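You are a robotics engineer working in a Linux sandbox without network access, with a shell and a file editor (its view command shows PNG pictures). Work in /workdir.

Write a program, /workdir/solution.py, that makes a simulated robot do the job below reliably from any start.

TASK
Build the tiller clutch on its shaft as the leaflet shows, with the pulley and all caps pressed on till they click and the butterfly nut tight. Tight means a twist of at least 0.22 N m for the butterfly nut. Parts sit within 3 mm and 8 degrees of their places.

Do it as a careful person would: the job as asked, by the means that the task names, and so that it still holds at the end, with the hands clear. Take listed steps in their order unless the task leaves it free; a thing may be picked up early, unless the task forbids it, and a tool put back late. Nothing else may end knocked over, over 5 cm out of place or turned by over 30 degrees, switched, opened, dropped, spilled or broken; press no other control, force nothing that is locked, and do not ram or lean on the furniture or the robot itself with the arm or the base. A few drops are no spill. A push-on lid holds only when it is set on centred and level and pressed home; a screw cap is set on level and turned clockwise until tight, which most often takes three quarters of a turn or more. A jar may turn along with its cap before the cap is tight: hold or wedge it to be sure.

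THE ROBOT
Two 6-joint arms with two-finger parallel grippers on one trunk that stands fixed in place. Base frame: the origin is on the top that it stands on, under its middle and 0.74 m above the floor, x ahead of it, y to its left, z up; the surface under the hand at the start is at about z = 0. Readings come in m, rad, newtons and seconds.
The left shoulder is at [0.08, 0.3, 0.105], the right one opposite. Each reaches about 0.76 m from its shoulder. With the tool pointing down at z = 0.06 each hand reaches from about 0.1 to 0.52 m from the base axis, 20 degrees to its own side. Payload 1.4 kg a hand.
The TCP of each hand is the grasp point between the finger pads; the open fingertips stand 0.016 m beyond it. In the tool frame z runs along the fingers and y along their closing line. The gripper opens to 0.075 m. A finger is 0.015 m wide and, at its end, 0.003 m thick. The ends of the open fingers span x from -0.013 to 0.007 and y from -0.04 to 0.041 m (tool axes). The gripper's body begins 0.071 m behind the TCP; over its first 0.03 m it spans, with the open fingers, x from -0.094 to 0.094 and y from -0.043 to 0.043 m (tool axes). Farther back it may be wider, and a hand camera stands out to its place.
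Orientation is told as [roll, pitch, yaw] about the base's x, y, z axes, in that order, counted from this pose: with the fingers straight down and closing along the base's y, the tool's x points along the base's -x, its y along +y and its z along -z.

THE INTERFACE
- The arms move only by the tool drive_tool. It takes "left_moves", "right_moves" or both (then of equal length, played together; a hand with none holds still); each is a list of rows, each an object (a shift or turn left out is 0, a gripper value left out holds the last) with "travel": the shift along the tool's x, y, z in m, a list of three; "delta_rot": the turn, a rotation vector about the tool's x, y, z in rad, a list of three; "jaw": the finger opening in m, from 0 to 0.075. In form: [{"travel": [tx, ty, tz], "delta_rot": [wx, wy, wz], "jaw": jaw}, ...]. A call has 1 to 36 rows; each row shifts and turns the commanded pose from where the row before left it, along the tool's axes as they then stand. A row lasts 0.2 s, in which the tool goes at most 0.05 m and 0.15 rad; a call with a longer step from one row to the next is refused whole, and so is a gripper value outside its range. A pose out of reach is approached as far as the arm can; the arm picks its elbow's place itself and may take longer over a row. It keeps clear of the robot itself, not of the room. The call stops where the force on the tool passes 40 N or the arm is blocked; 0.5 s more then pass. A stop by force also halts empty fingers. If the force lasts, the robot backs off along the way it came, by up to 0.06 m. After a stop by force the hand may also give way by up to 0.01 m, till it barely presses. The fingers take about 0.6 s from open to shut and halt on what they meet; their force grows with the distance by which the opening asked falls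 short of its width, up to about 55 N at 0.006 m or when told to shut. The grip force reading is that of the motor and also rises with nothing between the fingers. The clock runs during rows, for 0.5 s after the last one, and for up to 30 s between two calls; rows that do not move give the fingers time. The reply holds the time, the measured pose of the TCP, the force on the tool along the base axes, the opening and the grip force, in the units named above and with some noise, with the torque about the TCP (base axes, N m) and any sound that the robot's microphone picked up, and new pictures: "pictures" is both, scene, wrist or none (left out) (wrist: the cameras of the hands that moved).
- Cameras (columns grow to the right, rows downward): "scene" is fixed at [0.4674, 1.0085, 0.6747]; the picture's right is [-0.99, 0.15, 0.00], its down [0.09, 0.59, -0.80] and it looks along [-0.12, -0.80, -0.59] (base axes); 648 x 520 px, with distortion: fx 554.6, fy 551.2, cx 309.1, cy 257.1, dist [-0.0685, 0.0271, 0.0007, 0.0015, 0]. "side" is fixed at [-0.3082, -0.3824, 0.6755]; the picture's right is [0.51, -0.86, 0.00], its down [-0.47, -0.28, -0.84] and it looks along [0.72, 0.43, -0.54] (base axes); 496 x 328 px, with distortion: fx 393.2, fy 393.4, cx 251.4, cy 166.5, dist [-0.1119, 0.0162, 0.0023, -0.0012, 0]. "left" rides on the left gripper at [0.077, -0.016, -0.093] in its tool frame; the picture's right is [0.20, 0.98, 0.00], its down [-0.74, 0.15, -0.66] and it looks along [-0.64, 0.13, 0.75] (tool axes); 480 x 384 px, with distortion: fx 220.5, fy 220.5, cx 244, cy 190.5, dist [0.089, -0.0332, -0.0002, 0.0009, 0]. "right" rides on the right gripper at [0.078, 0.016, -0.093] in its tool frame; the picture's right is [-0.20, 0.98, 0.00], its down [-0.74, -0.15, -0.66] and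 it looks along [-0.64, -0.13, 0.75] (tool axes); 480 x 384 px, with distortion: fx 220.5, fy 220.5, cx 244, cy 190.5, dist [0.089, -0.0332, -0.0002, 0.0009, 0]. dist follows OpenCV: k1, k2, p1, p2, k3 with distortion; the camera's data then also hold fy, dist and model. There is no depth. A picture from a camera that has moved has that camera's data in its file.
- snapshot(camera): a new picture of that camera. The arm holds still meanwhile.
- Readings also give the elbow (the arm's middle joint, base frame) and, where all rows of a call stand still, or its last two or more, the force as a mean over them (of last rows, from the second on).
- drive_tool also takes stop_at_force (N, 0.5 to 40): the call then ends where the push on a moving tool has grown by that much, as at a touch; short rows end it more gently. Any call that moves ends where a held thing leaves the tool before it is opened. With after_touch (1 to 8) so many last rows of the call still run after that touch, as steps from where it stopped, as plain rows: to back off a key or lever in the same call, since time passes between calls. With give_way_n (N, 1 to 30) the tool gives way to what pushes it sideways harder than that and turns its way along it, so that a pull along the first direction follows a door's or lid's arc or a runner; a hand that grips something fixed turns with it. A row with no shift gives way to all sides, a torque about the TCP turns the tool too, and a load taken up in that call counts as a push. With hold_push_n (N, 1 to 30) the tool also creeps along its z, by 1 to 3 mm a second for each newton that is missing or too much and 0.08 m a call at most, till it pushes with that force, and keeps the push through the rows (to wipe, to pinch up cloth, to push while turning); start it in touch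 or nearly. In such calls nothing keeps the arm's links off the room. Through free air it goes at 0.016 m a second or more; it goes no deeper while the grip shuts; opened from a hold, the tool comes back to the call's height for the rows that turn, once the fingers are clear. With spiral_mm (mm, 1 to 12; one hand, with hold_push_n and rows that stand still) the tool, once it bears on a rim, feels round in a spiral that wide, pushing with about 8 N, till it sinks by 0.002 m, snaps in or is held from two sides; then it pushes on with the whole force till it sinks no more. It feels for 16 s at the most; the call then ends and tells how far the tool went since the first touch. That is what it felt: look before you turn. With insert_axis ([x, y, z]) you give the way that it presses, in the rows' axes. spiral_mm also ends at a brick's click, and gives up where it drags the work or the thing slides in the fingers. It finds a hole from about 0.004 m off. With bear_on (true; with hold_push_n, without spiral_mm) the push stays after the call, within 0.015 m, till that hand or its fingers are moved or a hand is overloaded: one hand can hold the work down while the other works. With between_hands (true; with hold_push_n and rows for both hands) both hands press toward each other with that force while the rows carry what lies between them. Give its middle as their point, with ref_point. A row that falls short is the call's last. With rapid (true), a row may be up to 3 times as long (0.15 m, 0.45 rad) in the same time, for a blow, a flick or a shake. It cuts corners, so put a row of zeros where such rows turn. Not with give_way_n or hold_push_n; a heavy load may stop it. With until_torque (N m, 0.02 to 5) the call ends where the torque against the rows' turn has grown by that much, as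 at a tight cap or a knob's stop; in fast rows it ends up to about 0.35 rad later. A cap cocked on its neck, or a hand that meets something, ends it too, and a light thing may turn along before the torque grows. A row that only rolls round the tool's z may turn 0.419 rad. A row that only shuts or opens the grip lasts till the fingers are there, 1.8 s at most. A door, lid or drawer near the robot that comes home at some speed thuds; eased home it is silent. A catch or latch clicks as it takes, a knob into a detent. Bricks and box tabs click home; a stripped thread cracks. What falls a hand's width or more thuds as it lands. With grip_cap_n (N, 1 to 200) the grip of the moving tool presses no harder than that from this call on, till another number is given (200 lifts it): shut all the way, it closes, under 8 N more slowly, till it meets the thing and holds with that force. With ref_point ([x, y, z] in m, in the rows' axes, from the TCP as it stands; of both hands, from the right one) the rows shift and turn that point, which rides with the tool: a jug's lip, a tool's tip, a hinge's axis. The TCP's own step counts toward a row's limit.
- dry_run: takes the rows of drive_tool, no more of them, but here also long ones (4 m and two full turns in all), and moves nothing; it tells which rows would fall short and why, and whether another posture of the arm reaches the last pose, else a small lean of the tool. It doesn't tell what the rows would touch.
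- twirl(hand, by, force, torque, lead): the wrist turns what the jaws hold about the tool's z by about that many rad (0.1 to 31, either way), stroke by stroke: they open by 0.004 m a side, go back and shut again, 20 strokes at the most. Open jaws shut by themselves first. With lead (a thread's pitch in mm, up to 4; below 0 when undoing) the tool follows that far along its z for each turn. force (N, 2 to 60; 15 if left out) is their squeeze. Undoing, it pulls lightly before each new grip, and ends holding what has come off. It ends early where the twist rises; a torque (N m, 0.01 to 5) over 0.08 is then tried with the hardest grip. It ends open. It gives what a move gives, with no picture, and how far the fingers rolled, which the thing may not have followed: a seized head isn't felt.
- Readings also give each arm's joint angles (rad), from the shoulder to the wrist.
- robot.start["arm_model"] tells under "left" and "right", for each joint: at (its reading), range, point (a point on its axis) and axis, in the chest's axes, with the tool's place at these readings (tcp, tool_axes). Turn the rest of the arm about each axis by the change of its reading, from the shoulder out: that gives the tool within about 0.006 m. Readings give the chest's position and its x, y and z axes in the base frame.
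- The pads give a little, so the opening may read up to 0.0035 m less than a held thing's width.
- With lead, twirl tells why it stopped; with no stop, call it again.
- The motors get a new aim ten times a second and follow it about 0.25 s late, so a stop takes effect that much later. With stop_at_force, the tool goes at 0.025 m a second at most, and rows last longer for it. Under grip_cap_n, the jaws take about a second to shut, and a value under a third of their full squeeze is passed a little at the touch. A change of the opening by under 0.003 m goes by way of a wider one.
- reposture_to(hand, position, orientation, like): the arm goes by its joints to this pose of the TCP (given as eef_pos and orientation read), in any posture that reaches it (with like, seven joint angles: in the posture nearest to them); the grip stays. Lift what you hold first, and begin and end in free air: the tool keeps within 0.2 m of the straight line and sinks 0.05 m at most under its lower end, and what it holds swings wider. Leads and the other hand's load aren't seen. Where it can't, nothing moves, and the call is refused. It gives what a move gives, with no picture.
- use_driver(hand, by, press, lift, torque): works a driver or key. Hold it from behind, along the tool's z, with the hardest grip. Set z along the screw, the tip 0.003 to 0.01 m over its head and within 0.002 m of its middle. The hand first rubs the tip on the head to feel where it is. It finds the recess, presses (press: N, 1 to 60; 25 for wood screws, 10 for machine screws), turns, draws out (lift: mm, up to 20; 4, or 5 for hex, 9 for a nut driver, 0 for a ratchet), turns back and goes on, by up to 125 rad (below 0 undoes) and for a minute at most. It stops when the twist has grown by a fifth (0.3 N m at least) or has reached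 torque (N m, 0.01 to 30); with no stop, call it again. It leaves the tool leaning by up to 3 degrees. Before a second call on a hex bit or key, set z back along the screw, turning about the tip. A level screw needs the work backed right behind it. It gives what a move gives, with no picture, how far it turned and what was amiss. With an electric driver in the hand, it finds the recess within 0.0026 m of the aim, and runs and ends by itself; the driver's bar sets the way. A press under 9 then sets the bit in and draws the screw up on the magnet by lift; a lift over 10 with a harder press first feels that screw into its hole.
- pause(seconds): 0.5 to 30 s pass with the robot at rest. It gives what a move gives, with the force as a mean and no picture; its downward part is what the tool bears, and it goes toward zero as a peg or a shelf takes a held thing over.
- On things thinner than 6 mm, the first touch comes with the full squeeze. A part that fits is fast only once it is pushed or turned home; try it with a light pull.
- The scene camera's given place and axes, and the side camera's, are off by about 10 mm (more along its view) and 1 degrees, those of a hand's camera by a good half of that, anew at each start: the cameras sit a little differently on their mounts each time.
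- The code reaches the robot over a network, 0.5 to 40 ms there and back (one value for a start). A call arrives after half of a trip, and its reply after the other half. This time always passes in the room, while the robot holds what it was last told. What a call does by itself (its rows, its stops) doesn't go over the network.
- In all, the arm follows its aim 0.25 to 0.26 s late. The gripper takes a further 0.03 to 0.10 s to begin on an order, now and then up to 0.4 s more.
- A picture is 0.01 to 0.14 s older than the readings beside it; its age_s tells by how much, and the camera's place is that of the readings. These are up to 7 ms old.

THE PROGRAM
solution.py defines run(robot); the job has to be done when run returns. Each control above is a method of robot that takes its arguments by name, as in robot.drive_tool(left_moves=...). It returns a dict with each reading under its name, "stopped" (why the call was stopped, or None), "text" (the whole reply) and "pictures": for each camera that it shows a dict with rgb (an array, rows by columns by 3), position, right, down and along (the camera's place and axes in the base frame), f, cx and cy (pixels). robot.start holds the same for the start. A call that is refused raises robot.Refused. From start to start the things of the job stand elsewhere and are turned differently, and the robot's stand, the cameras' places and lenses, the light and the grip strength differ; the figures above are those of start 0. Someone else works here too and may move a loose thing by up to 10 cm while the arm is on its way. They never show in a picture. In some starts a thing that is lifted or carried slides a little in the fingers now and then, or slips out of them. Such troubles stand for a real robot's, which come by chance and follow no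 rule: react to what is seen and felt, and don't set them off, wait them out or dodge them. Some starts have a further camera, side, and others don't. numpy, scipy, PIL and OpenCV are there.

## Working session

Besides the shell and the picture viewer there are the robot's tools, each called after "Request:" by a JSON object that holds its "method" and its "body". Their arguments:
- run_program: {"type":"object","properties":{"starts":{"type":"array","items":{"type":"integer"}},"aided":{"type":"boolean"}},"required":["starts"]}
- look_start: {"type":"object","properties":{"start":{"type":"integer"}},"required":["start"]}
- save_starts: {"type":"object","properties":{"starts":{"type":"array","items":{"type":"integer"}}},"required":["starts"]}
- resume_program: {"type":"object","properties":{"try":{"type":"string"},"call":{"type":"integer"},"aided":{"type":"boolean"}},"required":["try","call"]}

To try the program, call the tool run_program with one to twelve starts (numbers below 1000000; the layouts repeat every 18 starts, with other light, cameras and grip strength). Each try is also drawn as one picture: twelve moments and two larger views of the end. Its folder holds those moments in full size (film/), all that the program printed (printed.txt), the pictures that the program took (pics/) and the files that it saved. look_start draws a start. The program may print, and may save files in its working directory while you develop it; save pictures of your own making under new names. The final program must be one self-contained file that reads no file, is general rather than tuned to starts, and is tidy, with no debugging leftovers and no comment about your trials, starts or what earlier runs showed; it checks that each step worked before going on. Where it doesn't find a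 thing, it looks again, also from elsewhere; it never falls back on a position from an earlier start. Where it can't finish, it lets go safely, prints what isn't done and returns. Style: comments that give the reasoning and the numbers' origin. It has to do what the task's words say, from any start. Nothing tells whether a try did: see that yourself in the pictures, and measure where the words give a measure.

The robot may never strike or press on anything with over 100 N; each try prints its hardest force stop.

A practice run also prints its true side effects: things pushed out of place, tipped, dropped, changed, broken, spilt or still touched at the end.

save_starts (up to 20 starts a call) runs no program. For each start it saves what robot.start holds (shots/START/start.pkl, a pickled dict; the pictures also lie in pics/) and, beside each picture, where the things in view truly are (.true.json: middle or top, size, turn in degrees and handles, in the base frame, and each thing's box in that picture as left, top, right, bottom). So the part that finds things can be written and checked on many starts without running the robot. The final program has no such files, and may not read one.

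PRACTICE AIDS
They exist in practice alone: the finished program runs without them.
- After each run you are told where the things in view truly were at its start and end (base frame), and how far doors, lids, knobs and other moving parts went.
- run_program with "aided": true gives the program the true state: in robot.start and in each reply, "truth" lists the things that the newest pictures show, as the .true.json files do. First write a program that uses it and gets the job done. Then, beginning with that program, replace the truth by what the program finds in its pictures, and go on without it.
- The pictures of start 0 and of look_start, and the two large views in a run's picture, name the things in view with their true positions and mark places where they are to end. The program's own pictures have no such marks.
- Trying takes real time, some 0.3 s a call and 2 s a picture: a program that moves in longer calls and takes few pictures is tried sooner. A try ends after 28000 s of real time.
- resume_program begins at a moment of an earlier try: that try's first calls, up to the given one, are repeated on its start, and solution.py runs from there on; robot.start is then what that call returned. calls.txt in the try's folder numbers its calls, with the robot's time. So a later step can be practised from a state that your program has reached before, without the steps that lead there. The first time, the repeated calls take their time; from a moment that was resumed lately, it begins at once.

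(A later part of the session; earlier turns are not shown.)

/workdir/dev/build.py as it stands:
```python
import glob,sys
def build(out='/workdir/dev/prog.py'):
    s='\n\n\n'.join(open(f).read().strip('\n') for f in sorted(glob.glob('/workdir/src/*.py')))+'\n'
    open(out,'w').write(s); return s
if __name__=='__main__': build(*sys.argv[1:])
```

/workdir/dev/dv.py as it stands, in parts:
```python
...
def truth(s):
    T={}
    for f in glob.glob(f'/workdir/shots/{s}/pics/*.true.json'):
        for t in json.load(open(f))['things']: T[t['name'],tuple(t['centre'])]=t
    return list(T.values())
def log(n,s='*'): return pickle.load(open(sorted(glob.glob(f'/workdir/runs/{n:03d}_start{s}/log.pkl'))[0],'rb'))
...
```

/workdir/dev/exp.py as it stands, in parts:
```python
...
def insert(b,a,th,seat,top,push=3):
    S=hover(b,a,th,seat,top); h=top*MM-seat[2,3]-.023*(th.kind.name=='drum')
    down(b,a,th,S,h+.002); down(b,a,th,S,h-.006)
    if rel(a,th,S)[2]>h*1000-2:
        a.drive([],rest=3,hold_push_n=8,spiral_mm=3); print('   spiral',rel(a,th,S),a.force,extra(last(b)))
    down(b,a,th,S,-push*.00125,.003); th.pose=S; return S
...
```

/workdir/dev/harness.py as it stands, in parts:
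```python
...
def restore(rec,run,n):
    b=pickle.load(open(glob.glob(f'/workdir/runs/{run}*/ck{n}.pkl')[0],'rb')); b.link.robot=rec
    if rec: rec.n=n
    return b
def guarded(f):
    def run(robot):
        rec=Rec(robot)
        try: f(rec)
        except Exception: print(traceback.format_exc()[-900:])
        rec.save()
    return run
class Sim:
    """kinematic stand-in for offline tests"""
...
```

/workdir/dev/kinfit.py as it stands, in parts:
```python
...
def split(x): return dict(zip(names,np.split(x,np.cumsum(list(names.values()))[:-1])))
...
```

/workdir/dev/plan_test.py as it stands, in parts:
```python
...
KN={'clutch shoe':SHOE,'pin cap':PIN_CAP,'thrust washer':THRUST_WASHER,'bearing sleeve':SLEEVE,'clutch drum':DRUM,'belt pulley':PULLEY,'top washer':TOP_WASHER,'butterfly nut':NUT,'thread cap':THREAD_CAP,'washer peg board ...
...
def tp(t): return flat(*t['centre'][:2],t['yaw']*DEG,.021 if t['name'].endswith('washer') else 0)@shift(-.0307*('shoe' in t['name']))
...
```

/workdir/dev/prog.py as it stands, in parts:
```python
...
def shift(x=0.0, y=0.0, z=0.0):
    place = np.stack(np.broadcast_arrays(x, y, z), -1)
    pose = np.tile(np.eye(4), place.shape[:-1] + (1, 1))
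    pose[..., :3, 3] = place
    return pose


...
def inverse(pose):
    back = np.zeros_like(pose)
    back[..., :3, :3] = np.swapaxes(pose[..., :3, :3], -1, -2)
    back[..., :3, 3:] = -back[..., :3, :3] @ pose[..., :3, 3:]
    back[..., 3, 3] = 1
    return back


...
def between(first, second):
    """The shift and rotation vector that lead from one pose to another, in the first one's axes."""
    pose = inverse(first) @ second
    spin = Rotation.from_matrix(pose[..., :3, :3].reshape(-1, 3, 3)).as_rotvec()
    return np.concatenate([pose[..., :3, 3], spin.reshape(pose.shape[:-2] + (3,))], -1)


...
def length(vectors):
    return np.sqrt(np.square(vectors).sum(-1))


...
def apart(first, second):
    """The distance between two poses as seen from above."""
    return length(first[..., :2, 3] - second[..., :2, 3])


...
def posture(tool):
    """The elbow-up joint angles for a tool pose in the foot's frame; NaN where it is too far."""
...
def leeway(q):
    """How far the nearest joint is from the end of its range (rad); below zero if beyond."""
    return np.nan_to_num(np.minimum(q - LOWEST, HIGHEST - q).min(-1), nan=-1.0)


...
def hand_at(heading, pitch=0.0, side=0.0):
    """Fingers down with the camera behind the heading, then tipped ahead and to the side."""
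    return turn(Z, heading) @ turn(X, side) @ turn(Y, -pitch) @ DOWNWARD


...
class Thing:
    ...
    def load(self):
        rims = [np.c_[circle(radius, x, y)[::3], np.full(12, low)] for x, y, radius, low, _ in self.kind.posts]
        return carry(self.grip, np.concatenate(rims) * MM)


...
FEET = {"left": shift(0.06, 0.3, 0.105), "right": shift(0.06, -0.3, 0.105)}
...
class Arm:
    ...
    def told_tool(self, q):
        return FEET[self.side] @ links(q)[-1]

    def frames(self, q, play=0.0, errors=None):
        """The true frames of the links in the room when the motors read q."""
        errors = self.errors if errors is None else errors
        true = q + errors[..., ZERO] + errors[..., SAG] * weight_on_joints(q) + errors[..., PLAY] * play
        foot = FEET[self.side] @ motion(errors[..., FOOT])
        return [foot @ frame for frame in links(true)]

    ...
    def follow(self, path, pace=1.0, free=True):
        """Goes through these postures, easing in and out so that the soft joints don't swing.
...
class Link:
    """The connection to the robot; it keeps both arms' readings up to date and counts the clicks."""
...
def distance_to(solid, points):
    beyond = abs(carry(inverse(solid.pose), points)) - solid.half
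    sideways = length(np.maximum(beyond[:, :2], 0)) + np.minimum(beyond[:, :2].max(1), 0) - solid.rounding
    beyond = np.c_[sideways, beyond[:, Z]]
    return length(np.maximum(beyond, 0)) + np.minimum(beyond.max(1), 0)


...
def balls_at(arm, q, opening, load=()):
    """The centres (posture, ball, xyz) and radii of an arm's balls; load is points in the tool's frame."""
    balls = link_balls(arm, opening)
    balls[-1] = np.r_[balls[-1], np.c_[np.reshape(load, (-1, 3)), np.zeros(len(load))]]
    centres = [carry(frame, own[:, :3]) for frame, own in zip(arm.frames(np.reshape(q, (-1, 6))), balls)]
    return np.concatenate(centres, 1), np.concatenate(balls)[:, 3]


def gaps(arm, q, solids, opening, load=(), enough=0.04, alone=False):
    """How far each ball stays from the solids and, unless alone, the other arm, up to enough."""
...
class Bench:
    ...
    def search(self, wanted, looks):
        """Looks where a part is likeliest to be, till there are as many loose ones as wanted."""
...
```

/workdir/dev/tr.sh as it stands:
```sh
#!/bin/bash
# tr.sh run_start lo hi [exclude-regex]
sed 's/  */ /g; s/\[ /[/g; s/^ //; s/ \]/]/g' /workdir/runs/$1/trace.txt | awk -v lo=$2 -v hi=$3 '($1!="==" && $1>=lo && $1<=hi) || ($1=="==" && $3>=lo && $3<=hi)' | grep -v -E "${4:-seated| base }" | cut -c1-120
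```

```bash
cd /workdir && cat dev/harness.py dev/dv.py dev/lg.py dev/ds.py; ls runs | tail -20; ls; ls shots | head -50
```

```text
from dv import *
import traceback
class Rec:
    def __init__(s,robot,n0=0):
        s._r=robot; s.start=robot.start; s.Refused=robot.Refused; s.log=[dict(robot.start,name='start',args={},tag='')]; s.tag=''; s.n=n0; s.t={}
    def __getattr__(s,name):
        if name.startswith('_'): raise AttributeError(name)
        def f(**k):
            t=time.time(); s.n+=1
            try: r=getattr(s._r,name)(**k)
            except s.Refused as e: s.log.append(dict(name=name,args=k,tag=s.tag,refused=str(e),n=s.n)); raise
            a=s.t.setdefault(name,[0,0]); a[0]+=1; a[1]+=time.time()-t
            s.log.append(dict(r,name=name,args=k,tag=s.tag,n=s.n)); return r
        return f
    def __reduce__(s): return (type(None),())
    def save(s): pickle.dump(s.log,open('log.pkl','wb')); print({k:(a,round(b)) for k,(a,b) in s.t.items()},'cpu',round(time.process_time()))
def extra(r): return [l for l in r.get('text','').split('\n') if l and not l.startswith(('left_','right_','clock','chest','stops so')) and 'joints allow' not in l]
def checkpoint(b,name=''):
    n=b.link.robot.n; pickle.dump(b,open(f'ck{n}.pkl','wb')); print('== ck',n,name)
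def kind_named(n): return {k.name:k for k in vars(prog).values() if isinstance(k,Kind)}[n]
Kind.__reduce__=lambda k:(kind_named,(k.name,))
def restore(rec,run,n):
    b=pickle.load(open(glob.glob(f'/workdir/runs/{run}*/ck{n}.pkl')[0],'rb')); b.link.robot=rec
    if rec: rec.n=n
    return b
def guarded(f):
    def run(robot):
        rec=Rec(robot)
        try: f(rec)
        except Exception: print(traceback.format_exc()[-900:])
        rec.save()
    return run
class Sim:
    """kinematic stand-in for offline tests"""
    Refused=KeyError
    def __init__(s,st): s.start=st
def track(L,side):
    a=[x for x in Link(Sim(L[0])).arms if x.side==side][0]; C=a.told.copy(); O=[]
    for i,r in enumerate(L):
        rows=r['args'].get(side+'_moves') if 'args' in r else None
        if rows:
            for w in rows: C=C@motion(w.get('travel',[0]*3)+w.get('delta_rot',[0]*3))
            a.read(r); J=between(a.told_tool(a.q),a.told_tool(a.q+1e-6*np.eye(6)))/1e-6; R=a.told[:3,:3]
            O.append(np.r_[a.q,posture(inverse(FEET[side])@C),-J@np.r_[a.force@R,a.torque@R],i])
    return np.array(O)
import sys; sys.path.insert(0,'/workdir/dev')
import build
if "solution" not in " ".join(f.filename for f in __import__("traceback").extract_stack()): build.build()
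from prog import *
import prog, pickle, json, glob, time
np.set_printoptions(precision=2,suppress=True,linewidth=190)
K6=np.r_[[1000]*3,[1/DEG]*3]
def start(s): return pickle.load(open(f'/workdir/shots/{s}/start.pkl','rb'))
def truth(s):
    T={}
    for f in glob.glob(f'/workdir/shots/{s}/pics/*.true.json'):
        for t in json.load(open(f))['things']: T[t['name'],tuple(t['centre'])]=t
    return list(T.values())
def log(n,s='*'): return pickle.load(open(sorted(glob.glob(f'/workdir/runs/{n:03d}_start{s}/log.pkl'))[0],'rb'))
def grid(ims,n,name='a'):
    h=max(i.shape[0] for i in ims); w=max(i.shape[1] for i in ims)
    ims=[np.pad(i if i.ndim==3 else np.dstack([i]*3),((0,h-i.shape[0]),(0,w-i.shape[1]),(0,0))) for i in ims]
    while len(ims)%n: ims.append(ims[0]*0)
    cv2.imwrite(f'/workdir/view/{name}.png',np.vstack([np.hstack(ims[i:i+n]) for i in range(0,len(ims),n)])[:,:,::-1])
def crop(v,items,size=240,pad=1.25,text='',flip=True,box=None):
    U=[v.pixels(p,v.edges(s,p)[:,:3]) for s,p in items]
    u=np.clip(U[0],0,v.rgb.shape[1::-1]) if box is None else box; c=(u.min(0)+u.max(0))/2; k=max(12,np.ptp(u,axis=0).max())*pad/size*(-1 if flip else 1)
    im=cv2.warpAffine(v.rgb,np.array([[k,0,c[0]-k*size/2],[0,k,c[1]-k*size/2]]),(size,size),flags=cv2.INTER_CUBIC|cv2.WARP_INVERSE_MAP)
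    for uv,col in zip(U,[(0,255,0),(255,0,255),(0,255,255),(255,255,255)]):
        if len(uv):
          for a in (uv[v.shows(uv)]-c)/k+size/2: cv2.circle(im,tuple(np.round(a*8).astype(int).tolist()),4,col,-1,cv2.LINE_AA,3)
    cv2.putText(im,text,(2,12),0,.4,(0,0,0),3); cv2.putText(im,text,(2,12),0,.4,(255,255,255),1)
    return im
def plot(series,w=1200,h=200,name='a',x=None):
    ims=[]
    for S in series:
        S=np.asarray(S,float).reshape(len(S),-1); im=np.full((h,w,3),255,np.uint8); lo,hi=np.nanmin(S),np.nanmax(S)+1e-9; st=10**np.floor(np.log10((hi-lo)/3)); st*=5 if (hi-lo)/st>16 else 2 if (hi-lo)/st>8 else 1
        fy=lambda v:h-8-(v-lo)/(hi-lo)*(h-16); xs=40+np.arange(len(S))*(w-50)/len(S)
        for v in np.arange(np.ceil(lo/st),hi/st)*st: cv2.line(im,(0,int(fy(v))),(w,int(fy(v))),(215,)*3); cv2.putText(im,f'{v:.4g}',(0,int(fy(v))+3),0,.35,(0,0,0))
        for i in range(0,len(S),10): cv2.line(im,(int(xs[i]),0),(int(xs[i]),h),(215,)*3); cv2.putText(im,str(i if x is None else x[i]),(int(xs[i]),h-1),0,.3,(0,0,0))
        for c,col in zip(S.T,[(255,0,0),(0,160,0),(0,0,255),(220,160,0),(200,0,200),(0,180,180)]):
            P=np.int32(np.c_[xs,fy(c)]); cv2.polylines(im,[P],False,col,1,cv2.LINE_AA); [cv2.circle(im,tuple(p.tolist()),2,col,-1) for p in P]
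        im[0]=0; ims.append(im)
    grid(ims,1,name)
from harness import *
# lg.py run start lo hi name
L=log(int(sys.argv[1]),sys.argv[2])
for r in L:
    if int(sys.argv[3])<=r.get('n',0)<=int(sys.argv[4]):
        if r['name']=='drive_tool' and 'refused' not in r:
            s='left' if 'left_moves' in r['args'] else 'right'; p=np.array(r[s+'_eef_pos']); T=[t for t in r.get('truth',[]) if len(sys.argv)>5 and sys.argv[5] in t['name']]; t=min(T,key=lambda t:length(t['centre']-p),default=None)
            print(r['n'],s[0],len(r['args'][s+'_moves']),np.round(p*1000).astype(int),np.round(r[s+'_contact_force']).astype(int),r[s+'_opening'],t and (t['centre'],t['yaw'],t['tilt']),*[x[:170].replace('the commanded pose is now the measured one','') for x in extra(r)])
        else: print(r['n'],r['name'],r.get('refused',''))
from plan_test import *
CK={36:66,37:60,38:56,40:57,42:56,44:57,46:60,50:58,51:57,52:58}
def dataset(s,run=26,ck=None):
    """yields views with both arms set to the state of that moment, using the final calibration"""
    b=restore(None,f'{run:03d}_start{s}',ck or CK[s]); L=log(run,s); T={}
    for r in L:
        for t in r.get('truth',[]): T[t['name'],tuple(t['centre'])]=t
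    def gen():
        for a in b.arms: a.q=None; a.play=np.zeros(6)
        for r in L:
            for a in b.arms:
                if a.side+'_eef_pos' in r: a.read(r)
            if r['name']=='snapshot' and r['args']['camera'] in FEET:
                a=[a for a in b.arms if a.side==r['args']['camera']][0]; v=a.look(r['pictures'][a.side]); v.n=r['n']; v.truth=r.get('truth',[]); yield v
    return b,gen(),list(T.values())
if __name__=='__main__':
    ims=[]
    for s,ks in ((36,(3,12)),(42,(5,20)),(51,(9,18))):
        b,V,T=dataset(s); V=list(V); print(s,len(V),len(T))
        for k in ks:
            v=V[k]; t=tints(v); m=np.uint8(t[...,1]>.1); im=v.rgb.copy(); cv2.drawContours(im,cv2.findContours(m,cv2.RETR_LIST,cv2.CHAIN_APPROX_NONE)[0],-1,(255,0,255),1); ims.append(im[::-1,::-1])
    grid(ims,3)
    for n in (16,17,18,19,20):
        for r in log(n):
            if r.get('heard'): print(n,r['name'],repr(r['heard']),extra(r))
026_start52
027_start29
028_start29
029_start29
030_start29
031_start29
032_start29
032_start40
033_start54
033_start56
033_start57
033_start58
033_start59
033_start60
033_start61
033_start63
033_start66
033_start67
033_start69
033_start71
dev
pics
runs
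shots
solution.py
src
start0
view
0
1
10
11
12
13
14
15
16
17
18
19
2
3
4
5
6
7
8
9
```

View /workdir/start0/pics/000_scene.png

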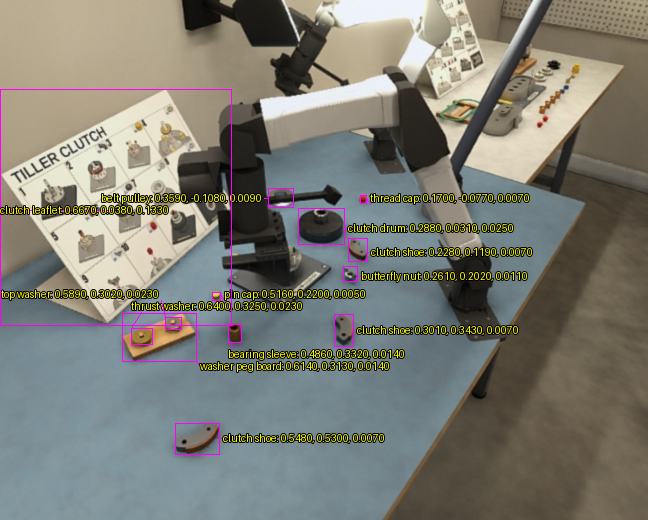

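```bash
cd /workdir && dev/tr.sh 033_start58 88 130; cd dev; python3 lg.py 33 58 91 104 shoe; echo; ../dev/tr.sh 033_start71 140 175; python3 lg.py 33 71 142 152 "pin cap"
```

```text
91 verify [0. 0.4 -1. -0.2 -0. 0.6] 0.42 T[281 33 52] y-145 t0
== ck 91 shoe 190
91 plan shoe left 7.5 0.3 [0.19 0.29] 
92 ! the left arm didn't get through (out of reach)
93 plan shoe left 7.7 0.3 [0.19 0.29] 
94 ! the left arm didn't get through (out of reach)
95 plan shoe left 7.8 0.4 [0.19 0.29] 
96 ! the left arm didn't get through (out of reach)
97 plan shoe left 7.8 0.5 [0.19 0.29] 
98 ! the left arm didn't get through (out of reach)
99 plan shoe left 7.6 0.3 [0.19 0.29] 
100 ! the left arm didn't get through (out of reach)
101 plan shoe left 7.9 0.2 [0.19 0.29] 
102 ! the left arm didn't get through (out of reach)
103 plan shoe left 8.3 0.2 [0.19 0.29] 
104 ! the left arm didn't get through (out of reach)
105 plan shoe left 7.6 0.4 [0.19 0.29] 
106 ! the left arm didn't get through (out of reach)
107 ! GAVE UP the shoe didn't go on in eight attempts
91 snapshot 
92 l 14 [170 306  76] [ 1  1 -1] 0.0733 ([0.144, 0.291, 0.007], 177.0, 0) left hand out of reach, approached as far as the arm can: row 13 (row 13: the arm would meet the robot's body; short by 0.017 m and 0.07 rad)
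93 l 3 [169 306  77] [1 0 0] 0.0733 ([0.144, 0.291, 0.007], 177.0, 0)
94 l 4 [167 306  76] [1 0 0] 0.0733 ([0.144, 0.291, 0.007], 177.0, 0) left hand out of reach, approached as far as the arm can: row 1 (row 1: the arm would meet the robot's body; short by 0.007 m and 0.017 rad)
95 l 3 [167 306  76] [2 0 0] 0.0733 ([0.144, 0.291, 0.007], 177.0, 0)
96 l 4 [167 306  76] [1 0 0] 0.0733 ([0.144, 0.291, 0.007], 177.0, 0) left hand out of reach, approached as far as the arm can: row 1 (row 1: the arm would meet the robot's body; short by 0.008 m and 0.052 rad)
97 l 3 [167 306  77] [0 0 0] 0.0733 ([0.144, 0.291, 0.007], 177.0, 0)
98 l 5 [166 306  77] [ 0 -1  0] 0.0733 ([0.144, 0.291, 0.007], 177.0, 0) left hand out of reach, approached as far as the arm can: row 1 (row 1: the arm would meet the robot's body; short by 0.006 m and 0.052 rad)
99 l 3 [166 307  76] [1 0 1] 0.0733 ([0.144, 0.291, 0.007], 177.0, 0)
100 l 4 [166 307  76] [ 1 -1  0] 0.0733 ([0.144, 0.291, 0.007], 177.0, 0) left hand out of reach, approached as far as the arm can: row 1 (row 1: the arm would meet the robot's body; short by 0.007 m and 0.017 rad)
101 l 3 [166 307  76] [1 1 0] 0.0733 ([0.144, 0.291, 0.007], 177.0, 0)
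102 l 3 [166 307  76] [ 2  1 -1] 0.0733 ([0.144, 0.291, 0.007], 177.0, 0) left hand out of reach, approached as far as the arm can: row 1 (row 1: the arm would meet the robot's body; short by 0.006 m and 0.035 rad)
103 l 3 [166 308  76] [ 0 -1  0] 0.0733 ([0.144, 0.291, 0.007], 177.0, 0)
104 l 3 [166 308  76] [0 0 1] 0.0733 ([0.144, 0.291, 0.007], 177.0, 0) left hand out of reach, approached as far as the arm can: row 1 (row 1: the arm would meet the robot's body; short by 0.009 m and 0.017 rad)

142 verify [-0.1 0.3 10.5 -0.1 -0. 0.1] 0.57 T[429 72 63] y-137 t0
== ck 142 pin cap 269
142 plan pin cap left 3.2 0.2 [0.16 0.3] 
143 ! the left arm didn't get through (stopped in row 22 (left hand): the arm was blocked (arm near the robot's body); t
144 plan pin cap left 3.4 0.2 [0.16 0.3] 
145 ! the left arm didn't get through (out of reach)
146 plan pin cap left 3.4 0.2 [0.16 0.3] 
147 ! the left arm didn't get through (out of reach)
148 plan pin cap left 3.7 0.4 [0.16 0.3] 
149 ! the left arm didn't get through (out of reach)
150 plan pin cap left 3.5 0.2 [0.16 0.3] 
151 ! the left arm didn't get through (out of reach)
152 plan pin cap left 3.4 0.2 [0.16 0.3] 
153 ! the left arm didn't get through (out of reach)
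154 plan pin cap left 3.3 0.2 [0.16 0.3] 
155 ! the left arm didn't get through (out of reach)
156 plan pin cap left 4.0 0.3 [0.16 0.3] 
157 ! the left arm didn't get through (out of reach)
158 ! GAVE UP the pin cap didn't go on in eight attempts
142 snapshot 
143 l 23 [188 262 113] [ 0 -1  0] 0.075 ([0.17, 0.296, 0.005], 83.0, 0) stopped in row 22 (left hand): the arm was blocked (arm near the robot's body); 
144 l 3 [188 261 114] [1 0 1] 0.075 ([0.17, 0.296, 0.005], 83.0, 0)
145 l 5 [172 272  83] [0 0 2] 0.075 ([0.17, 0.296, 0.005], 83.0, 0) left hand out of reach, approached as far as the arm can: row 3 (row 3: the arm would meet the robot's body; short by 0.013 m and 0.035 rad)
146 l 3 [172 273  82] [ 0 -1  0] 0.075 ([0.17, 0.296, 0.005], 83.0, 0)
147 l 4 [172 273  82] [0 0 0] 0.075 ([0.17, 0.296, 0.005], 83.0, 0) left hand out of reach, approached as far as the arm can: row 1 (row 1: the arm would meet the robot's body; short by 0.009 m and 0.035 rad)
148 l 3 [172 273  82] [0 0 0] 0.075 ([0.17, 0.296, 0.005], 83.0, 0)
149 l 5 [172 273  81] [0 0 0] 0.075 ([0.17, 0.296, 0.005], 83.0, 0) left hand out of reach, approached as far as the arm can: row 1 (row 1: the arm would meet the robot's body; short by 0.007 m and 0.052 rad)
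150 l 3 [172 273  81] [1 1 1] 0.075 ([0.17, 0.296, 0.005], 83.0, 0)
151 l 4 [172 273  81] [0 0 0] 0.075 ([0.17, 0.296, 0.005], 83.0, 0) left hand out of reach, approached as far as the arm can: row 1 (row 1: the arm would meet the robot's body; short by 0.007 m and 0.035 rad)
152 l 3 [172 273  81] [0 0 0] 0.075 ([0.17, 0.296, 0.005], 83.0, 0)
```

```bash
cd /workdir && cat dev/plan_test.py; ls dev
```

```text
from harness import *
KN={'clutch shoe':SHOE,'pin cap':PIN_CAP,'thrust washer':THRUST_WASHER,'bearing sleeve':SLEEVE,'clutch drum':DRUM,'belt pulley':PULLEY,'top washer':TOP_WASHER,'butterfly nut':NUT,'thread cap':THREAD_CAP,'washer peg board':BOARD}
B=pickle.load(open('/workdir/dev/B.pkl','rb'))
class C: pass
def tp(t): return flat(*t['centre'][:2],t['yaw']*DEG,.021 if t['name'].endswith('washer') else 0)@shift(-.0307*('shoe' in t['name']))
def bench(s):
    b=Bench(Sim(start(s))); b.calibration=C(); b.calibration.base=B[s]; T=truth(s)
    b.leaflet=next((tp(t) for t in T if 'leaflet' in t['name']),B[s]@flat(.3,0,-np.pi/2))
    b.things=[Thing(KN[t['name']],tp(t)) for t in T if t['name'] in KN]; return b
if __name__=='__main__':
  for s in map(int,sys.argv[1:]):
    b=bench(s); o=[]; t0=time.time()
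    for step in STEPS:
        for _ in step.seats:
            loose=b.loose(step.kind); txt=step.kind.name
            for k in range(3 if loose else 0):
                c,th,a,h,g=choose_grasp(b,step); txt+=f' {a.side[0]}{np.pi-lean_of(g):.1f}'+'*'*(h is not step.kind.holds[0])
                if not np.isfinite(c): txt+=' NOPICK'; break
                th.grip=inverse(g); S=b.free_seats(step); cs=seat_strain(b,a,th,step,g)[:,0]+99*(h is not step.kind.holds[0]); txt+=f'({c-min(cs.min(),DETOUR):.1f}+{cs.min():.1f})'
                if cs.min()<(DETOUR if k==0 else 99): th.pose=S[cs.argmin()]; th.fitted=True; break
                c,th.pose=choose_spot(b,a,th,h,step); txt+=f'>{c:.0f}>'
            if not loose: th=Thing(step.kind,None); b.things.append(th)
            if not th.fitted: th.pose=b.free_seats(step)[0]; th.fitted=True; txt+=' FAIL'*bool(loose)
            if '>' in txt or 'FAIL' in txt or c>7: o.append(txt)
    print(s,round(time.time()-t0),' | '.join(o),flush=True)
B.pkl
__pycache__
build.py
cal.pkl
calib0.py
cam.py
dims.py
ds.py
dv.py
ed.py
edge.py
exp.py
fingfit.py
fiterr.py
fix.pkl
fixfit.py
full.py
harness.py
kin.py
kinfit.py
lg.py
nv.py
p8.pkl
p9.pkl
plan_test.py
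prog.py
sfm.py
sfm11.pkl
sfm2.py
sfm29.pkl
sfm29b.pkl
survey.py
sweep.py
t1.py
t10.py
t11.py
t12.py
t13.py
t14.py
t15.py
t16.py
t2.py
t3.py
t4.py
t5.py
t6.py
t7.py
t8.py
t9.py
tr.sh
v1.py
```

```bash
cd /workdir && cat > dev/probe.py <<'E'
from harness import *
import re
def body(rec):
    link=Link(rec); arm=link.arms[0]; arm.errors[:]=0
    rng=np.random.default_rng(0); out=[]
    F=FEET['left']
    arm.follow([posture(shift(.28,0,.06)@hand_at(0))])
    for k in range(700):
        az=rng.uniform(-1.5,1.0); h=rng.uniform(-2.0,2.0); p=rng.uniform(-.6,.6); z=rng.choice([.018,.03,.045,.065,.09,.12,.16])
        R=hand_at(az+h,p)
        P=lambda r: shift(.06+r*np.cos(az),.3+r*np.sin(az),z)@R
        rs=np.arange(.27,.03,-.008); T=np.array([P(r) for r in rs]); q=posture(inverse(F)@T); ok=np.cumprod(leeway(q)>0.02)>0
        if ok.sum()<10: continue
        T=T[ok]; poses=np.concatenate([[arm.aim],T]); steps=between(poses[:-1],poses[1:]).tolist()
        try: r=rec.dry_run(left_moves=[{'travel':s[:3],'delta_rot':s[3:],'jaw':0.075} for s in steps])
        except rec.Refused as e: print(e); continue
        out.append((az,h,p,z,T,r['text']))
        if len(out)<5: print(round(az,2),round(h,2),round(p,2),z,len(T),r['text'][:600])
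    pickle.dump(out,open('probe.pkl','wb'))
run=guarded(body)
E
cat > solution.py <<'E'
import sys; sys.path.insert(0,'/workdir/dev')
from probe import run
E
python3 dev/build.py; cd dev; python3 -c "
from dv import *
for s in (4,17):
    print([(t['name'],t['centre']) for t in truth(s) if np.hypot(t['centre'][0]-.06,abs(t['centre'][1])-.3)<.2])
for s in range(18): print(s,[(t['name'],round(float(np.hypot(t['centre'][0]-.06,abs(t['centre'][1])-.3)),3)) for t in truth(s) if np.hypot(t['centre'][0]-.06,abs(t['centre'][1])-.3)<.2])
"
```

```text
[('clutch shoe', [0.144, 0.291, 0.007]), ('thread cap', [0.216, -0.324, 0.007])]
[('pin cap', [0.17, 0.296, 0.005]), ('pin cap', [0.206, -0.174, 0.005])]
0 []
1 [('clutch shoe', 0.184)]
2 []
3 [('butterfly nut', 0.122)]
4 [('clutch shoe', 0.084), ('thread cap', 0.158)]
5 [('clutch drum', 0.171)]
6 [('clutch shoe', 0.176), ('pin cap', 0.164)]
7 [('clutch shoe', 0.195), ('pin cap', 0.191)]
8 [('clutch shoe', 0.181)]
9 [('clutch shoe', 0.143), ('pin cap', 0.176)]
10 [('bearing sleeve', 0.113), ('belt pulley', 0.173)]
11 [('clutch shoe', 0.161), ('pin cap', 0.193), ('butterfly nut', 0.18)]
12 []
13 []
14 [('clutch shoe', 0.162), ('belt pulley', 0.181)]
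15 []
16 [('clutch shoe', 0.17)]
17 [('pin cap', 0.11), ('pin cap', 0.193)]
```

Request:
{"method": "run_program", "body": {"starts": [0], "aided": true}}

```text
start 0: the program ran to its end; ended at 14 s after 612 calls; force stops 0; side effects: none; picture: runs/034_start0/film.png
truly, at the start (base frame, m): clutch shoe middle [0.228, 0.119, 0.007], turned 10.0 degrees; clutch shoe middle [0.301, 0.343, 0.007], turned 174.0 degrees; clutch shoe middle [0.548, 0.53, 0.007], turned 116.0 degrees; thrust washer middle [0.64, 0.325, 0.023], turned -156.0 degrees; bearing sleeve middle [0.486, 0.332, 0.014], turned -54.0 degrees; clutch drum middle [0.288, 0.031, 0.025], turned 44.0 degrees; top washer middle [0.589, 0.302, 0.023], turned -156.0 degrees; pin cap middle [0.476, 0.106, 0.005], turned -154.0 degrees; pin cap middle [0.397, -0.01, 0.005], turned 56.0 degrees; pin cap middle [0.516, 0.22, 0.005], turned 112.0 degrees; belt pulley middle [0.359, -0.108, 0.009], turned -26.0 degrees; butterfly nut middle [0.261, 0.202, 0.011], turned -66.0 degrees; thread cap middle [0.17, -0.077, 0.007], turned 132.0 degrees; washer peg board middle [0.614, 0.313, 0.014], turned -156.0 degrees; clutch leaflet middle [0.667, 0.038, 0.133], turned -125.0 degrees
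truly, at the end (base frame, m): clutch shoe middle [0.228, 0.119, 0.007], turned 10.0 degrees; clutch shoe middle [0.301, 0.343, 0.007], turned 174.0 degrees; clutch shoe middle [0.548, 0.53, 0.007], turned 116.0 degrees; thrust washer middle [0.64, 0.325, 0.023], turned -156.0 degrees; bearing sleeve middle [0.486, 0.332, 0.014], turned -54.0 degrees; clutch drum middle [0.288, 0.031, 0.025], turned 44.0 degrees; top washer middle [0.589, 0.302, 0.023], turned -156.0 degrees; pin cap middle [0.476, 0.106, 0.005], turned -154.0 degrees; pin cap middle [0.397, -0.01, 0.005], turned 56.0 degrees; pin cap middle [0.516, 0.22, 0.005], turned 112.0 degrees; butterfly nut middle [0.261, 0.202, 0.011], turned -66.0 degrees; thread cap middle [0.17, -0.077, 0.007], turned 132.0 degrees; washer peg board middle [0.614, 0.313, 0.014], turned -156.0 degrees; clutch leaflet middle [0.667, 0.038, 0.133], turned -125.0 degrees
0.09 -0.92 -0.55 0.018 30 left hand would fall short: row 22, 23, 24, 25, 26, 27, 28, 29, 30 (row 22: the arm would meet the robot's body; short by 0.007 m and 0.0 rad; no clear posture reaches the last pose from here)
0.53 1.65 0.13 0.018 30 left hand would fall short: row 19, 20, 21, 22, 23, 24, 25, 26, 27, 28, 29, 30 (row 19: the arm would meet the robot's body; short by 0.007 m and 0.0 rad; no clear posture reaches the last pose from here)
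0.32 0.17 0.52 0.03 28 left hand would fall short: row 11, 12, 13, 14, 15, 16, 17, 18, 19, 20, 21, 22, 23, 24, 25, 26, 27, 28 (row 11: the arm would meet the robot's body; short by 0.006 m and 0.0 rad; no clear posture reaches the last pose from here)
-1.49 1.43 -0.56 0.12 17 left hand would fall short: row 1 (row 1: joint 4 at its end (1 is at the shoulder); short by 0.293 m and 0.436 rad; another posture of the arm reaches the last pose)
{'drive_tool': (1, 2), 'dry_run': (611, 233)} cpu 2
```

```bash
cd /workdir/dev && cat > t17.py <<'E'
from harness import *
import re
P=pickle.load(open('/workdir/runs/034_start0/probe.pkl','rb')); L=log(34)
link=Link(Sim(L[0])); arm=link.arms[0]; arm.errors[:]=0; F=FEET['left']
Bd=[];Free=[]
import collections; why=collections.Counter()
for az,h,p,z,T,txt in P:
    m=re.search(r'\(row (\d+): ([^;]*); short by ([\d.]+) m',txt)
    if not m: Free.append((az,h,p,z,T[-1])); why['free']+=1; continue
    k=int(m[1]); why[(k==1,m[2])]+=1
    if k>1 and 'body' in m[2]:
        t=T[k-1].copy(); t[:2,3]+=float(m[3])*np.array([np.cos(az),np.sin(az)]); Bd.append((az,h,p,z,t))
if __name__=='__main__':
  print(why)
  rows=[]
  for az,h,p,z,t in Bd:
    q=posture(inverse(F)@t); c,r=balls_at(arm,q,.075); c=c[0]
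    g=gaps(arm,q,[],.075,alone=True,enough=.1)[0]; i=16+g[16:].argmin()
    rows.append([az,h,p,z*1000,apart(t,F)*1000,g[i]*1000,i,*((c[i]-[.06,.3,0])*1000),r[i]*1000,*q[1:4]])
  rows=np.array(rows); print(len(rows),np.percentile(rows[:,5],[0,5,25,50,75,95,100]))
  print(rows[np.argsort(rows[:,5])][::9])
E
python3 t17.py
```

```text
Counter({(False, "the arm would meet the robot's body"): 489, 'free': 100, (True, "the arm would meet the robot's body"): 15, (True, 'joint 4 at its end (1 is at the shoulder)'): 5, (True, 'joint 6 at its end (1 is at the shoulder)'): 2})
489 [-26.06 -18.26  -7.2    1.54   7.06  11.81  79.02]
[[  -0.17   -0.33   -0.18   90.     99.    -26.06   39.     28.7     0.55  211.04   23.     -0.34    2.29    1.37]
 [   0.33    0.08   -0.04   90.    100.    -21.91   39.     24.65  -17.6   200.86   23.     -0.46    2.32    1.32]
 [   0.92   -0.23   -0.15   65.    125.    -20.8    39.     31.74   40.    184.27   23.     -0.23    2.3     1.22]
 [  -1.09    0.23   -0.05   65.    105.    -17.53   39.    -19.73  -41.7   176.45   23.     -0.42    2.4     1.21]
 [  -0.91    0.15   -0.45   30.    100.    -16.59   39.     24.7   -69.23  165.19   23.      0.06    2.35    1.19]
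 [  -0.42    0.05   -0.37   30.    115.    -15.05   39.     56.81  -47.39  161.79   23.      0.02    2.33    1.15]
 [   0.62   -0.3    -0.27   30.    134.    -13.87   39.     60.67   42.62  156.93   23.     -0.02    2.32    1.11]
 [   0.63   -0.45    0.58   18.    220.    -13.12   39.     49.67   88.71   59.23   23.     -0.45    2.65    0.45]
 [   0.12   -0.65   -0.41   30.    117.    -12.47   39.     72.86   18.68  163.45   23.      0.02    2.35    1.15]
 [   0.63   -0.28   -0.19   18.    146.    -11.26   39.     61.39   45.89  139.99   23.     -0.03    2.35    1.01]
 [  -0.76    0.38   -0.17   90.     78.     -9.93   39.    -14.5   -44.91  210.73   23.     -0.43    2.35    1.4 ]
 [   0.3    -0.78    0.32   18.    121.     -9.05   39.      2.78   73.9    92.01   23.     -0.7     2.69    0.94]
 [   0.85    1.37   -0.07   18.    141.     -8.09   94.     38.    103.05   46.98    8.14   -0.34    2.55    0.96]
 [   0.75    1.33   -0.19   18.    137.     -7.6   100.     43.88   95.26   55.21   10.5    -0.25    2.53    0.98]
 [  -0.07   -0.66    0.41   45.    154.     -7.02   39.     48.71   58.31  107.86   23.     -0.64    2.57    0.91]
 [  -0.06    0.14    0.21   30.    174.     -6.63   39.     66.65  -37.28  116.5    23.     -0.36    2.48    0.81]
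 [   0.69   -0.75   -0.39   18.    122.     -5.72   39.     52.03   62.27  150.97   23.      0.04    2.38    1.08]
 [  -0.25   -0.68   -0.18   18.    135.     -5.26   39.     75.59    9.8   139.42   23.     -0.12    2.43    1.  ]
 [  -0.63   -1.97   -0.23   18.    182.     -4.49  113.     42.95 -111.45   53.16   13.     -0.29    2.57    0.88]
 [  -1.01    1.89    0.21   45.    142.     -3.92   66.     41.52  -97.     51.37    3.45   -0.49    2.49    1.2 ]
 [  -1.12   -1.1    -0.06   65.    144.     -2.68   41.     34.86 -101.95   50.85    1.64   -0.35    2.36    1.17]
 [  -1.      0.55    0.35   30.    117.     -1.83   39.    -52.82  -61.64  100.4    23.     -0.79    2.67    0.97]
 [   0.05    0.43    0.4   120.     69.     -1.59   58.     48.12   37.92  118.84    2.85   -1.      2.35    1.46]
 [   0.38   -0.88    0.22   18.    120.     -1.05   39.      6.33   81.71  103.33   23.     -0.61    2.65    0.95]
 [  -1.16   -1.55    0.03   45.    154.      0.21   69.     38.61 -106.65   52.16    3.45   -0.41    2.46    1.08]
 [  -0.22   -1.81   -0.48   90.    123.      0.7   109.     51.03  -52.36  123.94   13.     -0.37    2.43    1.37]
 [  -0.48    1.8     0.23   65.    126.      1.07  108.     67.42  -27.63  125.72   13.     -0.58    2.45    1.31]
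 [   0.83    1.72    0.36   30.    133.      1.49   80.     48.03   75.59   53.19    4.54   -0.47    2.54    1.17]
 [  -0.83    1.98    0.09   65.    136.      2.15  110.     66.58  -32.94  125.06   13.     -0.57    2.45    1.28]
 [   0.56    0.58   -0.35   30.    103.      2.58   90.     51.28   85.38   58.38    8.14   -0.08    2.42    1.14]
 [   0.14   -2.     -0.55   30.    139.      3.    109.     73.47  -19.46   60.28   13.     -0.25    2.65    1.02]
 [  -0.07    1.15   -0.52   90.    105.      3.56   40.     65.17    1.84   79.53    1.64   -0.13    2.3     1.43]
 [   0.26    1.96    0.07   90.    126.      3.93   96.     61.31   36.69  123.84    8.14   -0.62    2.38    1.39]
 [  -0.59   -1.67    0.19   90.    118.      4.18   93.     56.8   -44.    123.39    8.14   -0.62    2.37    1.4 ]
 [  -0.61    0.55    0.21   90.     90.      4.44   90.     72.32   -5.86  120.8     8.14   -0.78    2.42    1.31]
 [  -1.48    1.05    0.55   90.    123.      4.72   98.     14.5   -71.36  128.2    10.5    -0.69    2.42    1.35]
 [   0.23    1.95    0.24   45.    138.      5.14  110.     69.17   36.36  111.92   13.     -0.49    2.49    1.23]
 [  -0.77    1.16   -0.27   18.    106.      5.58   98.     72.31  -23.62   57.22   10.5    -0.24    2.56    1.04]
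 [  -1.31    1.08   -0.45   90.    106.      5.82   40.     26.66  -61.96   78.86    1.64   -0.17    2.29    1.42]
 [   0.77   -1.95    0.12   18.    141.      6.13   99.     56.96   80.04   60.26   10.5    -0.49    2.61    1.05]
 [   0.16    1.07   -0.21   18.    105.      6.83   40.     64.31   23.5     4.77    1.64   -0.29    2.57    1.03]
 [  -0.67    0.74    0.11   90.     99.      7.1    90.     73.54  -15.76  121.07    8.14   -0.65    2.39    1.31]
 [  -0.57   -1.15   -0.11  120.    107.      7.4    59.     50.68  -48.64  120.32    2.85   -0.48    2.23    1.47]
 [  -1.22   -0.96    0.35   90.    117.      7.68   99.      6.37  -74.14  131.07   10.5    -0.72    2.41    1.28]
 [   0.23    1.65    0.39   18.    132.      8.09  108.     77.84   22.74   80.94   13.     -0.46    2.59    1.11]
 [  -0.05   -1.19    0.56   30.    137.      8.53  107.     81.52   -0.62   80.33   13.     -0.54    2.61    1.09]
 [  -0.81    0.92    0.07  120.    102.      8.74   58.     62.84  -34.31  119.79    2.85   -0.6     2.25    1.44]
 [  -0.66    1.76    0.13   45.    135.      8.99  108.     72.64  -38.02  103.56   13.     -0.54    2.52    1.17]
 [   0.69   -1.65    0.25   45.    133.      9.3   109.     70.79   41.97  106.16   13.     -0.54    2.51    1.19]
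 [  -0.59    1.44   -0.04   30.    130.      9.76  106.     76.52  -31.54   84.69   13.     -0.45    2.56    1.05]
 [   0.55   -1.29   -0.38   65.    114.     10.09   99.     79.85   10.89  102.18   10.5    -0.23    2.4     1.28]
 [  -0.79   -1.28    0.42   65.    137.     11.03  107.     59.68  -59.16  118.1    13.     -0.57    2.45    1.22]
 [  -0.24    1.01    0.5    30.    138.     12.2   106.     84.53  -10.64   81.79   13.     -0.64    2.63    1.  ]
 [   0.16   -1.16   -0.12   30.    121.     13.73  107.     84.44  -19.78   83.69   13.     -0.35    2.53    1.06]
 [  -1.26   -0.63   -0.38   45.    224.     59.95   39.     64.43 -166.55  177.21   23.      0.33    1.89    1.26]]
```

```bash
cd /workdir/dev && cat > t18.py <<'E'
from t17 import *
from scipy.optimize import least_squares
Q=np.array([posture(inverse(F)@b[4]) for b in Bd]); C,R=balls_at(arm,Q,.075); QF=np.array([posture(inverse(F)@b[4]) for b in Free]); CF,_=balls_at(arm,QF,.075)
H=np.array([b[1] for b in Bd]); m=abs(H)>0.9
def g(x,C,sel):
    S=[box(F,(-x[0],x[0]),(-x[1],x[1]),(-200,x[2]))._replace(rounding=x[3]*MM),box(F,(-x[4],x[4]),(-x[5],x[5]),(-200,x[6]))]
    D=np.array([distance_to(s,C[:,sel].reshape(-1,3)).reshape(len(C),-1)-R[sel] for s in S])/MM-x[7]
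    return D
sel=np.r_[19:35,40:len(R)]
f=least_squares(lambda x:g(x,C[m],sel).min((0,2)),[20,20,0,25,25,85,-70,20],loss='soft_l1',f_scale=2); print(f.x,np.percentile(f.fun,[0,5,25,50,75,95,100]))
D=g(f.x,C,sel).min((0,2)); print(np.percentile(D,[0,5,25,50,75,95,100])); print('free',np.percentile(g(f.x,CF,sel).min((0,2)),[0,5,25,50]))
Dc=g(f.x,C,np.r_[35:40]).min(0)
ax=C[:,5]-C[:,0]; sh=np.clip(((C[:,39]-C[:,0])*ax).sum(1)/(ax**2).sum(1),0,1); up=length(C[:,39]-C[:,0]-sh[:,None]*ax)/MM
i=np.flatnonzero(D>6)
print(np.c_[np.array([b[:4] for b in Bd]),D,Dc,up,(C[:,39]-[.06,.3,0])/MM][i[np.argsort(C[i,39,2])]][::4])
E
python3 t18.py
```

```text
[  1.85   2.52  -3.19  25.03   4.35  76.92 -69.52  40.78] [-34.99  -6.67  -1.86   0.03   1.89   4.99  65.37]
[-34.99  -6.71  -1.48   1.14   7.15  77.6  132.7 ]
free [-6.83 -1.31  2.03 30.45]
[[  0.14  -0.78   0.6    0.02  40.17  49.52  38.88  30.94  21.98  -7.25 117.36  55.32  89.27  56.57]
 [ -0.06  -0.42   0.59   0.03  62.69  55.79  37.29  20.56   5.43 -16.18  85.38  67.21  34.19  69.34]
 [  0.32   0.17   0.52   0.03  75.44  62.94  43.99  26.46  10.8   -9.75  85.36  79.78 -15.83  78.36]
 [ -0.12   0.47   0.37   0.02  10.18  16.98   3.    -6.67 -10.03 -15.22  81.6   17.86 -74.34  85.15]
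 [  0.85  -0.17   0.25   0.02  83.63  86.38  64.26  42.15  20.08 -10.65  71.02  53.09  61.54 100.21]
 [  0.73  -0.16   0.32   0.03  93.82  85.47  63.35  41.26  19.2  -11.39  70.46  58.82  54.9  103.46]
 [ -0.33  -0.7    0.28   0.03  30.23  45.21  28.91  14.44   2.99 -14.98  72.07  63.83  41.88 108.1 ]
 [  0.87   0.09   0.25   0.03  69.44  81.98  60.74  39.83  19.46  -9.51  70.23  70.9   39.78 111.29]
 [  0.69   0.41   0.35   0.04  23.54  38.04  22.13   8.8   -1.23 -17.06  69.27  66.89 -27.74 115.3 ]
 [ -0.78   0.09   0.49   0.07  89.95  82.55  61.24  40.24  19.73  -8.84  72.1   32.95 -73.58 117.87]
 [ -0.21  -0.51   0.46   0.07  58.6   69.15  49.73  30.96  13.62 -13.41  67.05  66.36  33.2  121.4 ]
 [  0.2   -0.39  -0.01   0.02  76.36  83.11  62.21  41.82  22.3   -9.27  60.84  69.82  31.7  125.82]
 [  0.46  -0.91   0.08   0.03   6.51  36.37  23.38  13.84   8.72  -4.6   76.65  11.78  79.12 129.65]
 [ -0.6    0.31   0.03   0.03  38.42  49.47  31.96  16.55   4.38 -16.92  55.91   9.53 -61.13 133.97]
 [ -1.19  -0.16   0.34   0.07  67.47  86.98  65.29  43.8   22.7  -10.56  58.91  27.18 -62.7  136.6 ]
 [ -0.15  -0.23   0.52   0.09  85.6   87.06  65.38  43.9   22.74 -10.43  59.71  65.13   2.16 139.  ]
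 [  0.74  -0.16   0.31   0.07  86.7   87.72  66.21  45.    24.31  -8.75  58.71  49.22  46.23 140.2 ]
 [  0.68  -0.89  -0.11   0.03   6.67  39.23  25.71  15.73  10.31  -5.    63.78   5.36  65.86 146.31]
 [ -1.3    0.26  -0.13   0.03   9.99  59.61  42.61  27.8   16.09  -6.15  55.23 -21.42 -59.42 147.48]
 [ -0.48  -0.3   -0.21   0.03  47.53  86.21  67.23  49.5   33.78   5.57  57.14  66.89 -32.91 153.04]
 [  0.6    0.02  -0.5    0.02   8.88  77.88  60.94  46.02  34.11  10.77  53.19  74.88  29.24 154.51]
 [  0.1   -0.82  -0.07   0.04  10.59  47.89  34.7   24.84  19.08   2.24  63.35  37.31  51.   157.77]
 [  0.92  -0.69   0.11   0.07  18.62  55.33  41.73  30.98  23.64   3.64  63.8  -20.7   55.98 161.34]
 [  0.12  -0.65  -0.41   0.03  19.87  75.06  59.44  46.1   35.89  14.22  56.53  72.86  18.68 163.45]
 [  0.16   0.27  -0.24   0.04  20.26  60.15  46.37  35.64  28.62  10.88  52.97  51.81 -25.97 170.11]
 [  0.6   -0.05  -0.03   0.07  51.7   83.83  66.61  51.22  38.54  13.89  53.46  51.45  19.22 174.52]
 [ -1.28  -0.42   0.45   0.12  39.59  77.52  62.38  49.26  38.22  12.73  56.98  35.11   5.2  177.86]
 [  0.65  -0.17  -0.45   0.04  12.86  78.8   64.39  52.65  44.53  24.92  47.01  62.02  31.74 180.01]
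 [ -1.05  -0.1    0.1    0.09  26.81  82.43  66.94  53.8   43.91  22.22  48.66   8.63 -31.42 187.68]
 [  0.26  -0.52  -0.     0.09  12.33  68.67  58.45  51.65  48.48  31.9   47.48   5.4   31.16 197.41]
 [  0.01  -0.2   -0.07   0.09  36.99  83.08  70.53  60.91  54.98  37.37  45.52  29.71  -1.34 202.92]
 [  0.7    0.04  -0.19   0.09  13.31  78.91  69.37  63.19  60.82  46.38  47.57  35.05   2.35 211.67]]
```

```bash
cd /workdir/dev && cat > t19.py <<'E'
from harness import *
def first_ck(d): return min(int(f.split('ck')[-1][:-4]) for f in glob.glob(d+'/ck*.pkl'))
for d in sorted(glob.glob('/workdir/runs/033_*')):
    b=restore(None,d.split('/')[-1],first_ck(d)); o=[]
    for a in b.arms:
        for r,h,p in ((.11,1.3,-.2),(.4,0,0),(.7,0,.8)):
            q=posture(shift(r,0,-.08)@hand_at(h,p)); o.append(np.round((a.frames(q)[-1]-a.told_tool(q))[:3,3]*1000).astype(int))
    print(d[-2:],*o)
E
python3 t19.py
```

```text
54 [ 0 -3  2] [-2  2  0] [-9223372036854775808 -9223372036854775808 -9223372036854775808] [9 2 1] [4 1 2] [-9223372036854775808 -9223372036854775808 -9223372036854775808]
56 [-1 -1  3] [-6  8  1] [-9223372036854775808 -9223372036854775808 -9223372036854775808] [8 5 1] [7 4 0] [-9223372036854775808 -9223372036854775808 -9223372036854775808]
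57 [8 8 0] [ 8 -2  3] [-9223372036854775808 -9223372036854775808 -9223372036854775808] [ 1 -3  1] [ 2 -4  0] [-9223372036854775808 -9223372036854775808 -9223372036854775808]
58 [13  7  0] [13 -2  1] [-9223372036854775808 -9223372036854775808 -9223372036854775808] [9 0 1] [ 8 -6  1] [-9223372036854775808 -9223372036854775808 -9223372036854775808]
59 [10  2  2] [8 0 1] [-9223372036854775808 -9223372036854775808 -9223372036854775808] [9 1 2] [ 8 -2  0] [-9223372036854775808 -9223372036854775808 -9223372036854775808]
60 [-3 -1  3] [-8 13  0] [-9223372036854775808 -9223372036854775808 -9223372036854775808] [4 8 0] [7 8 0] [-9223372036854775808 -9223372036854775808 -9223372036854775808]
61 [8 7 2] [6 0 2] [-9223372036854775808 -9223372036854775808 -9223372036854775808] [-1  1 -1] [ 4 -4  1] [-9223372036854775808 -9223372036854775808 -9223372036854775808]
63 [-6 -5  5] [-10   6   4] [-9223372036854775808 -9223372036854775808 -9223372036854775808] [0 0 1] [-2  3  1] [-9223372036854775808 -9223372036854775808 -9223372036854775808]
66 [-7 -4  1] [-11   4   1] [-9223372036854775808 -9223372036854775808 -9223372036854775808] [-7 -5  5] [-9  1  2] [-9223372036854775808 -9223372036854775808 -9223372036854775808]
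67 [-6  1  0] [-4  5  2] [-9223372036854775808 -9223372036854775808 -9223372036854775808] [4 3 2] [2 4 2] [-9223372036854775808 -9223372036854775808 -9223372036854775808]
69 [-7  0  2] [-9  3  3] [-9223372036854775808 -9223372036854775808 -9223372036854775808] [-8 -3  0] [-7  2  0] [-9223372036854775808 -9223372036854775808 -9223372036854775808]
71 [-8 -4  3] [-10   5   2] [-9223372036854775808 -9223372036854775808 -9223372036854775808] [3 0 2] [-2  3  1] [-9223372036854775808 -9223372036854775808 -9223372036854775808]/workdir/dev/t19.py:7: RuntimeWarning: invalid value encountered in cast
  q=posture(shift(r,0,-.08)@hand_at(h,p)); o.append(np.round((a.frames(q)[-1]-a.told_tool(q))[:3,3]*1000).astype(int))
```

```bash
cd /workdir/dev && cat > t19.py <<'E'
from plan_test import *
def cks(d): return sorted(int(f.split('ck')[-1][:-4]) for f in glob.glob(d+'/ck*.pkl'))
if __name__=='__main__':
  for d in sorted(glob.glob('/workdir/runs/033_*')):
    b=restore(None,d.split('/')[-1],cks(d)[1]); o=[]; T=[t for r in pickle.load(open(d+'/log.pkl','rb'))[:cks(d)[1]] for t in r.get('truth',[])]
    D=[]
    for th in b.things:
        c=[(th.pose-tp(t))[:2,3] for t in T if KN.get(t['name']) is th.kind]
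        if c: D.append(min(c,key=length))
    print(d[-2:],np.round(np.median(D,0)*1000),[np.round(a.errors[FOOT][:3]*1000) for a in b.arms])
E
python3 t19.py
```

```text
54 [-4. -1.] [array([ 3., -2.,  3.]), array([-3.,  2., -2.])]
56 [1. 1.] [array([ 4.,  2., -2.]), array([-4., -2.,  0.])]
57 [ 4. -4.] [array([-2.,  2.,  3.]), array([ 2., -2., -1.])]
58 [11. -2.] [array([-1.,  1.,  0.]), array([ 1., -1.,  3.])]
59 [ 7. -2.] [array([1., 1., 2.]), array([-1., -1.,  2.])]
60 [-5.  6.] [array([4., 3., 0.]), array([-4., -3.,  0.])]
61 [ 5. -4.] [array([-2.,  4.,  2.]), array([ 2., -4.,  1.])]
63 [-6.  2.] [array([ 3.,  1., -1.]), array([-3., -1.,  1.])]
66 [-13.   0.] [array([ 2.,  1., -7.]), array([-2., -1.,  5.])]
67 [-4.  4.] [array([ 1., -1., -2.]), array([-1.,  1.,  0.])]
69 [-7.  2.] [array([-0.,  2.,  2.]), array([ 0., -2.,  2.])]
71 [-7.  2.] [array([ 2., -0., -2.]), array([-2.,  0.,  0.])]
```

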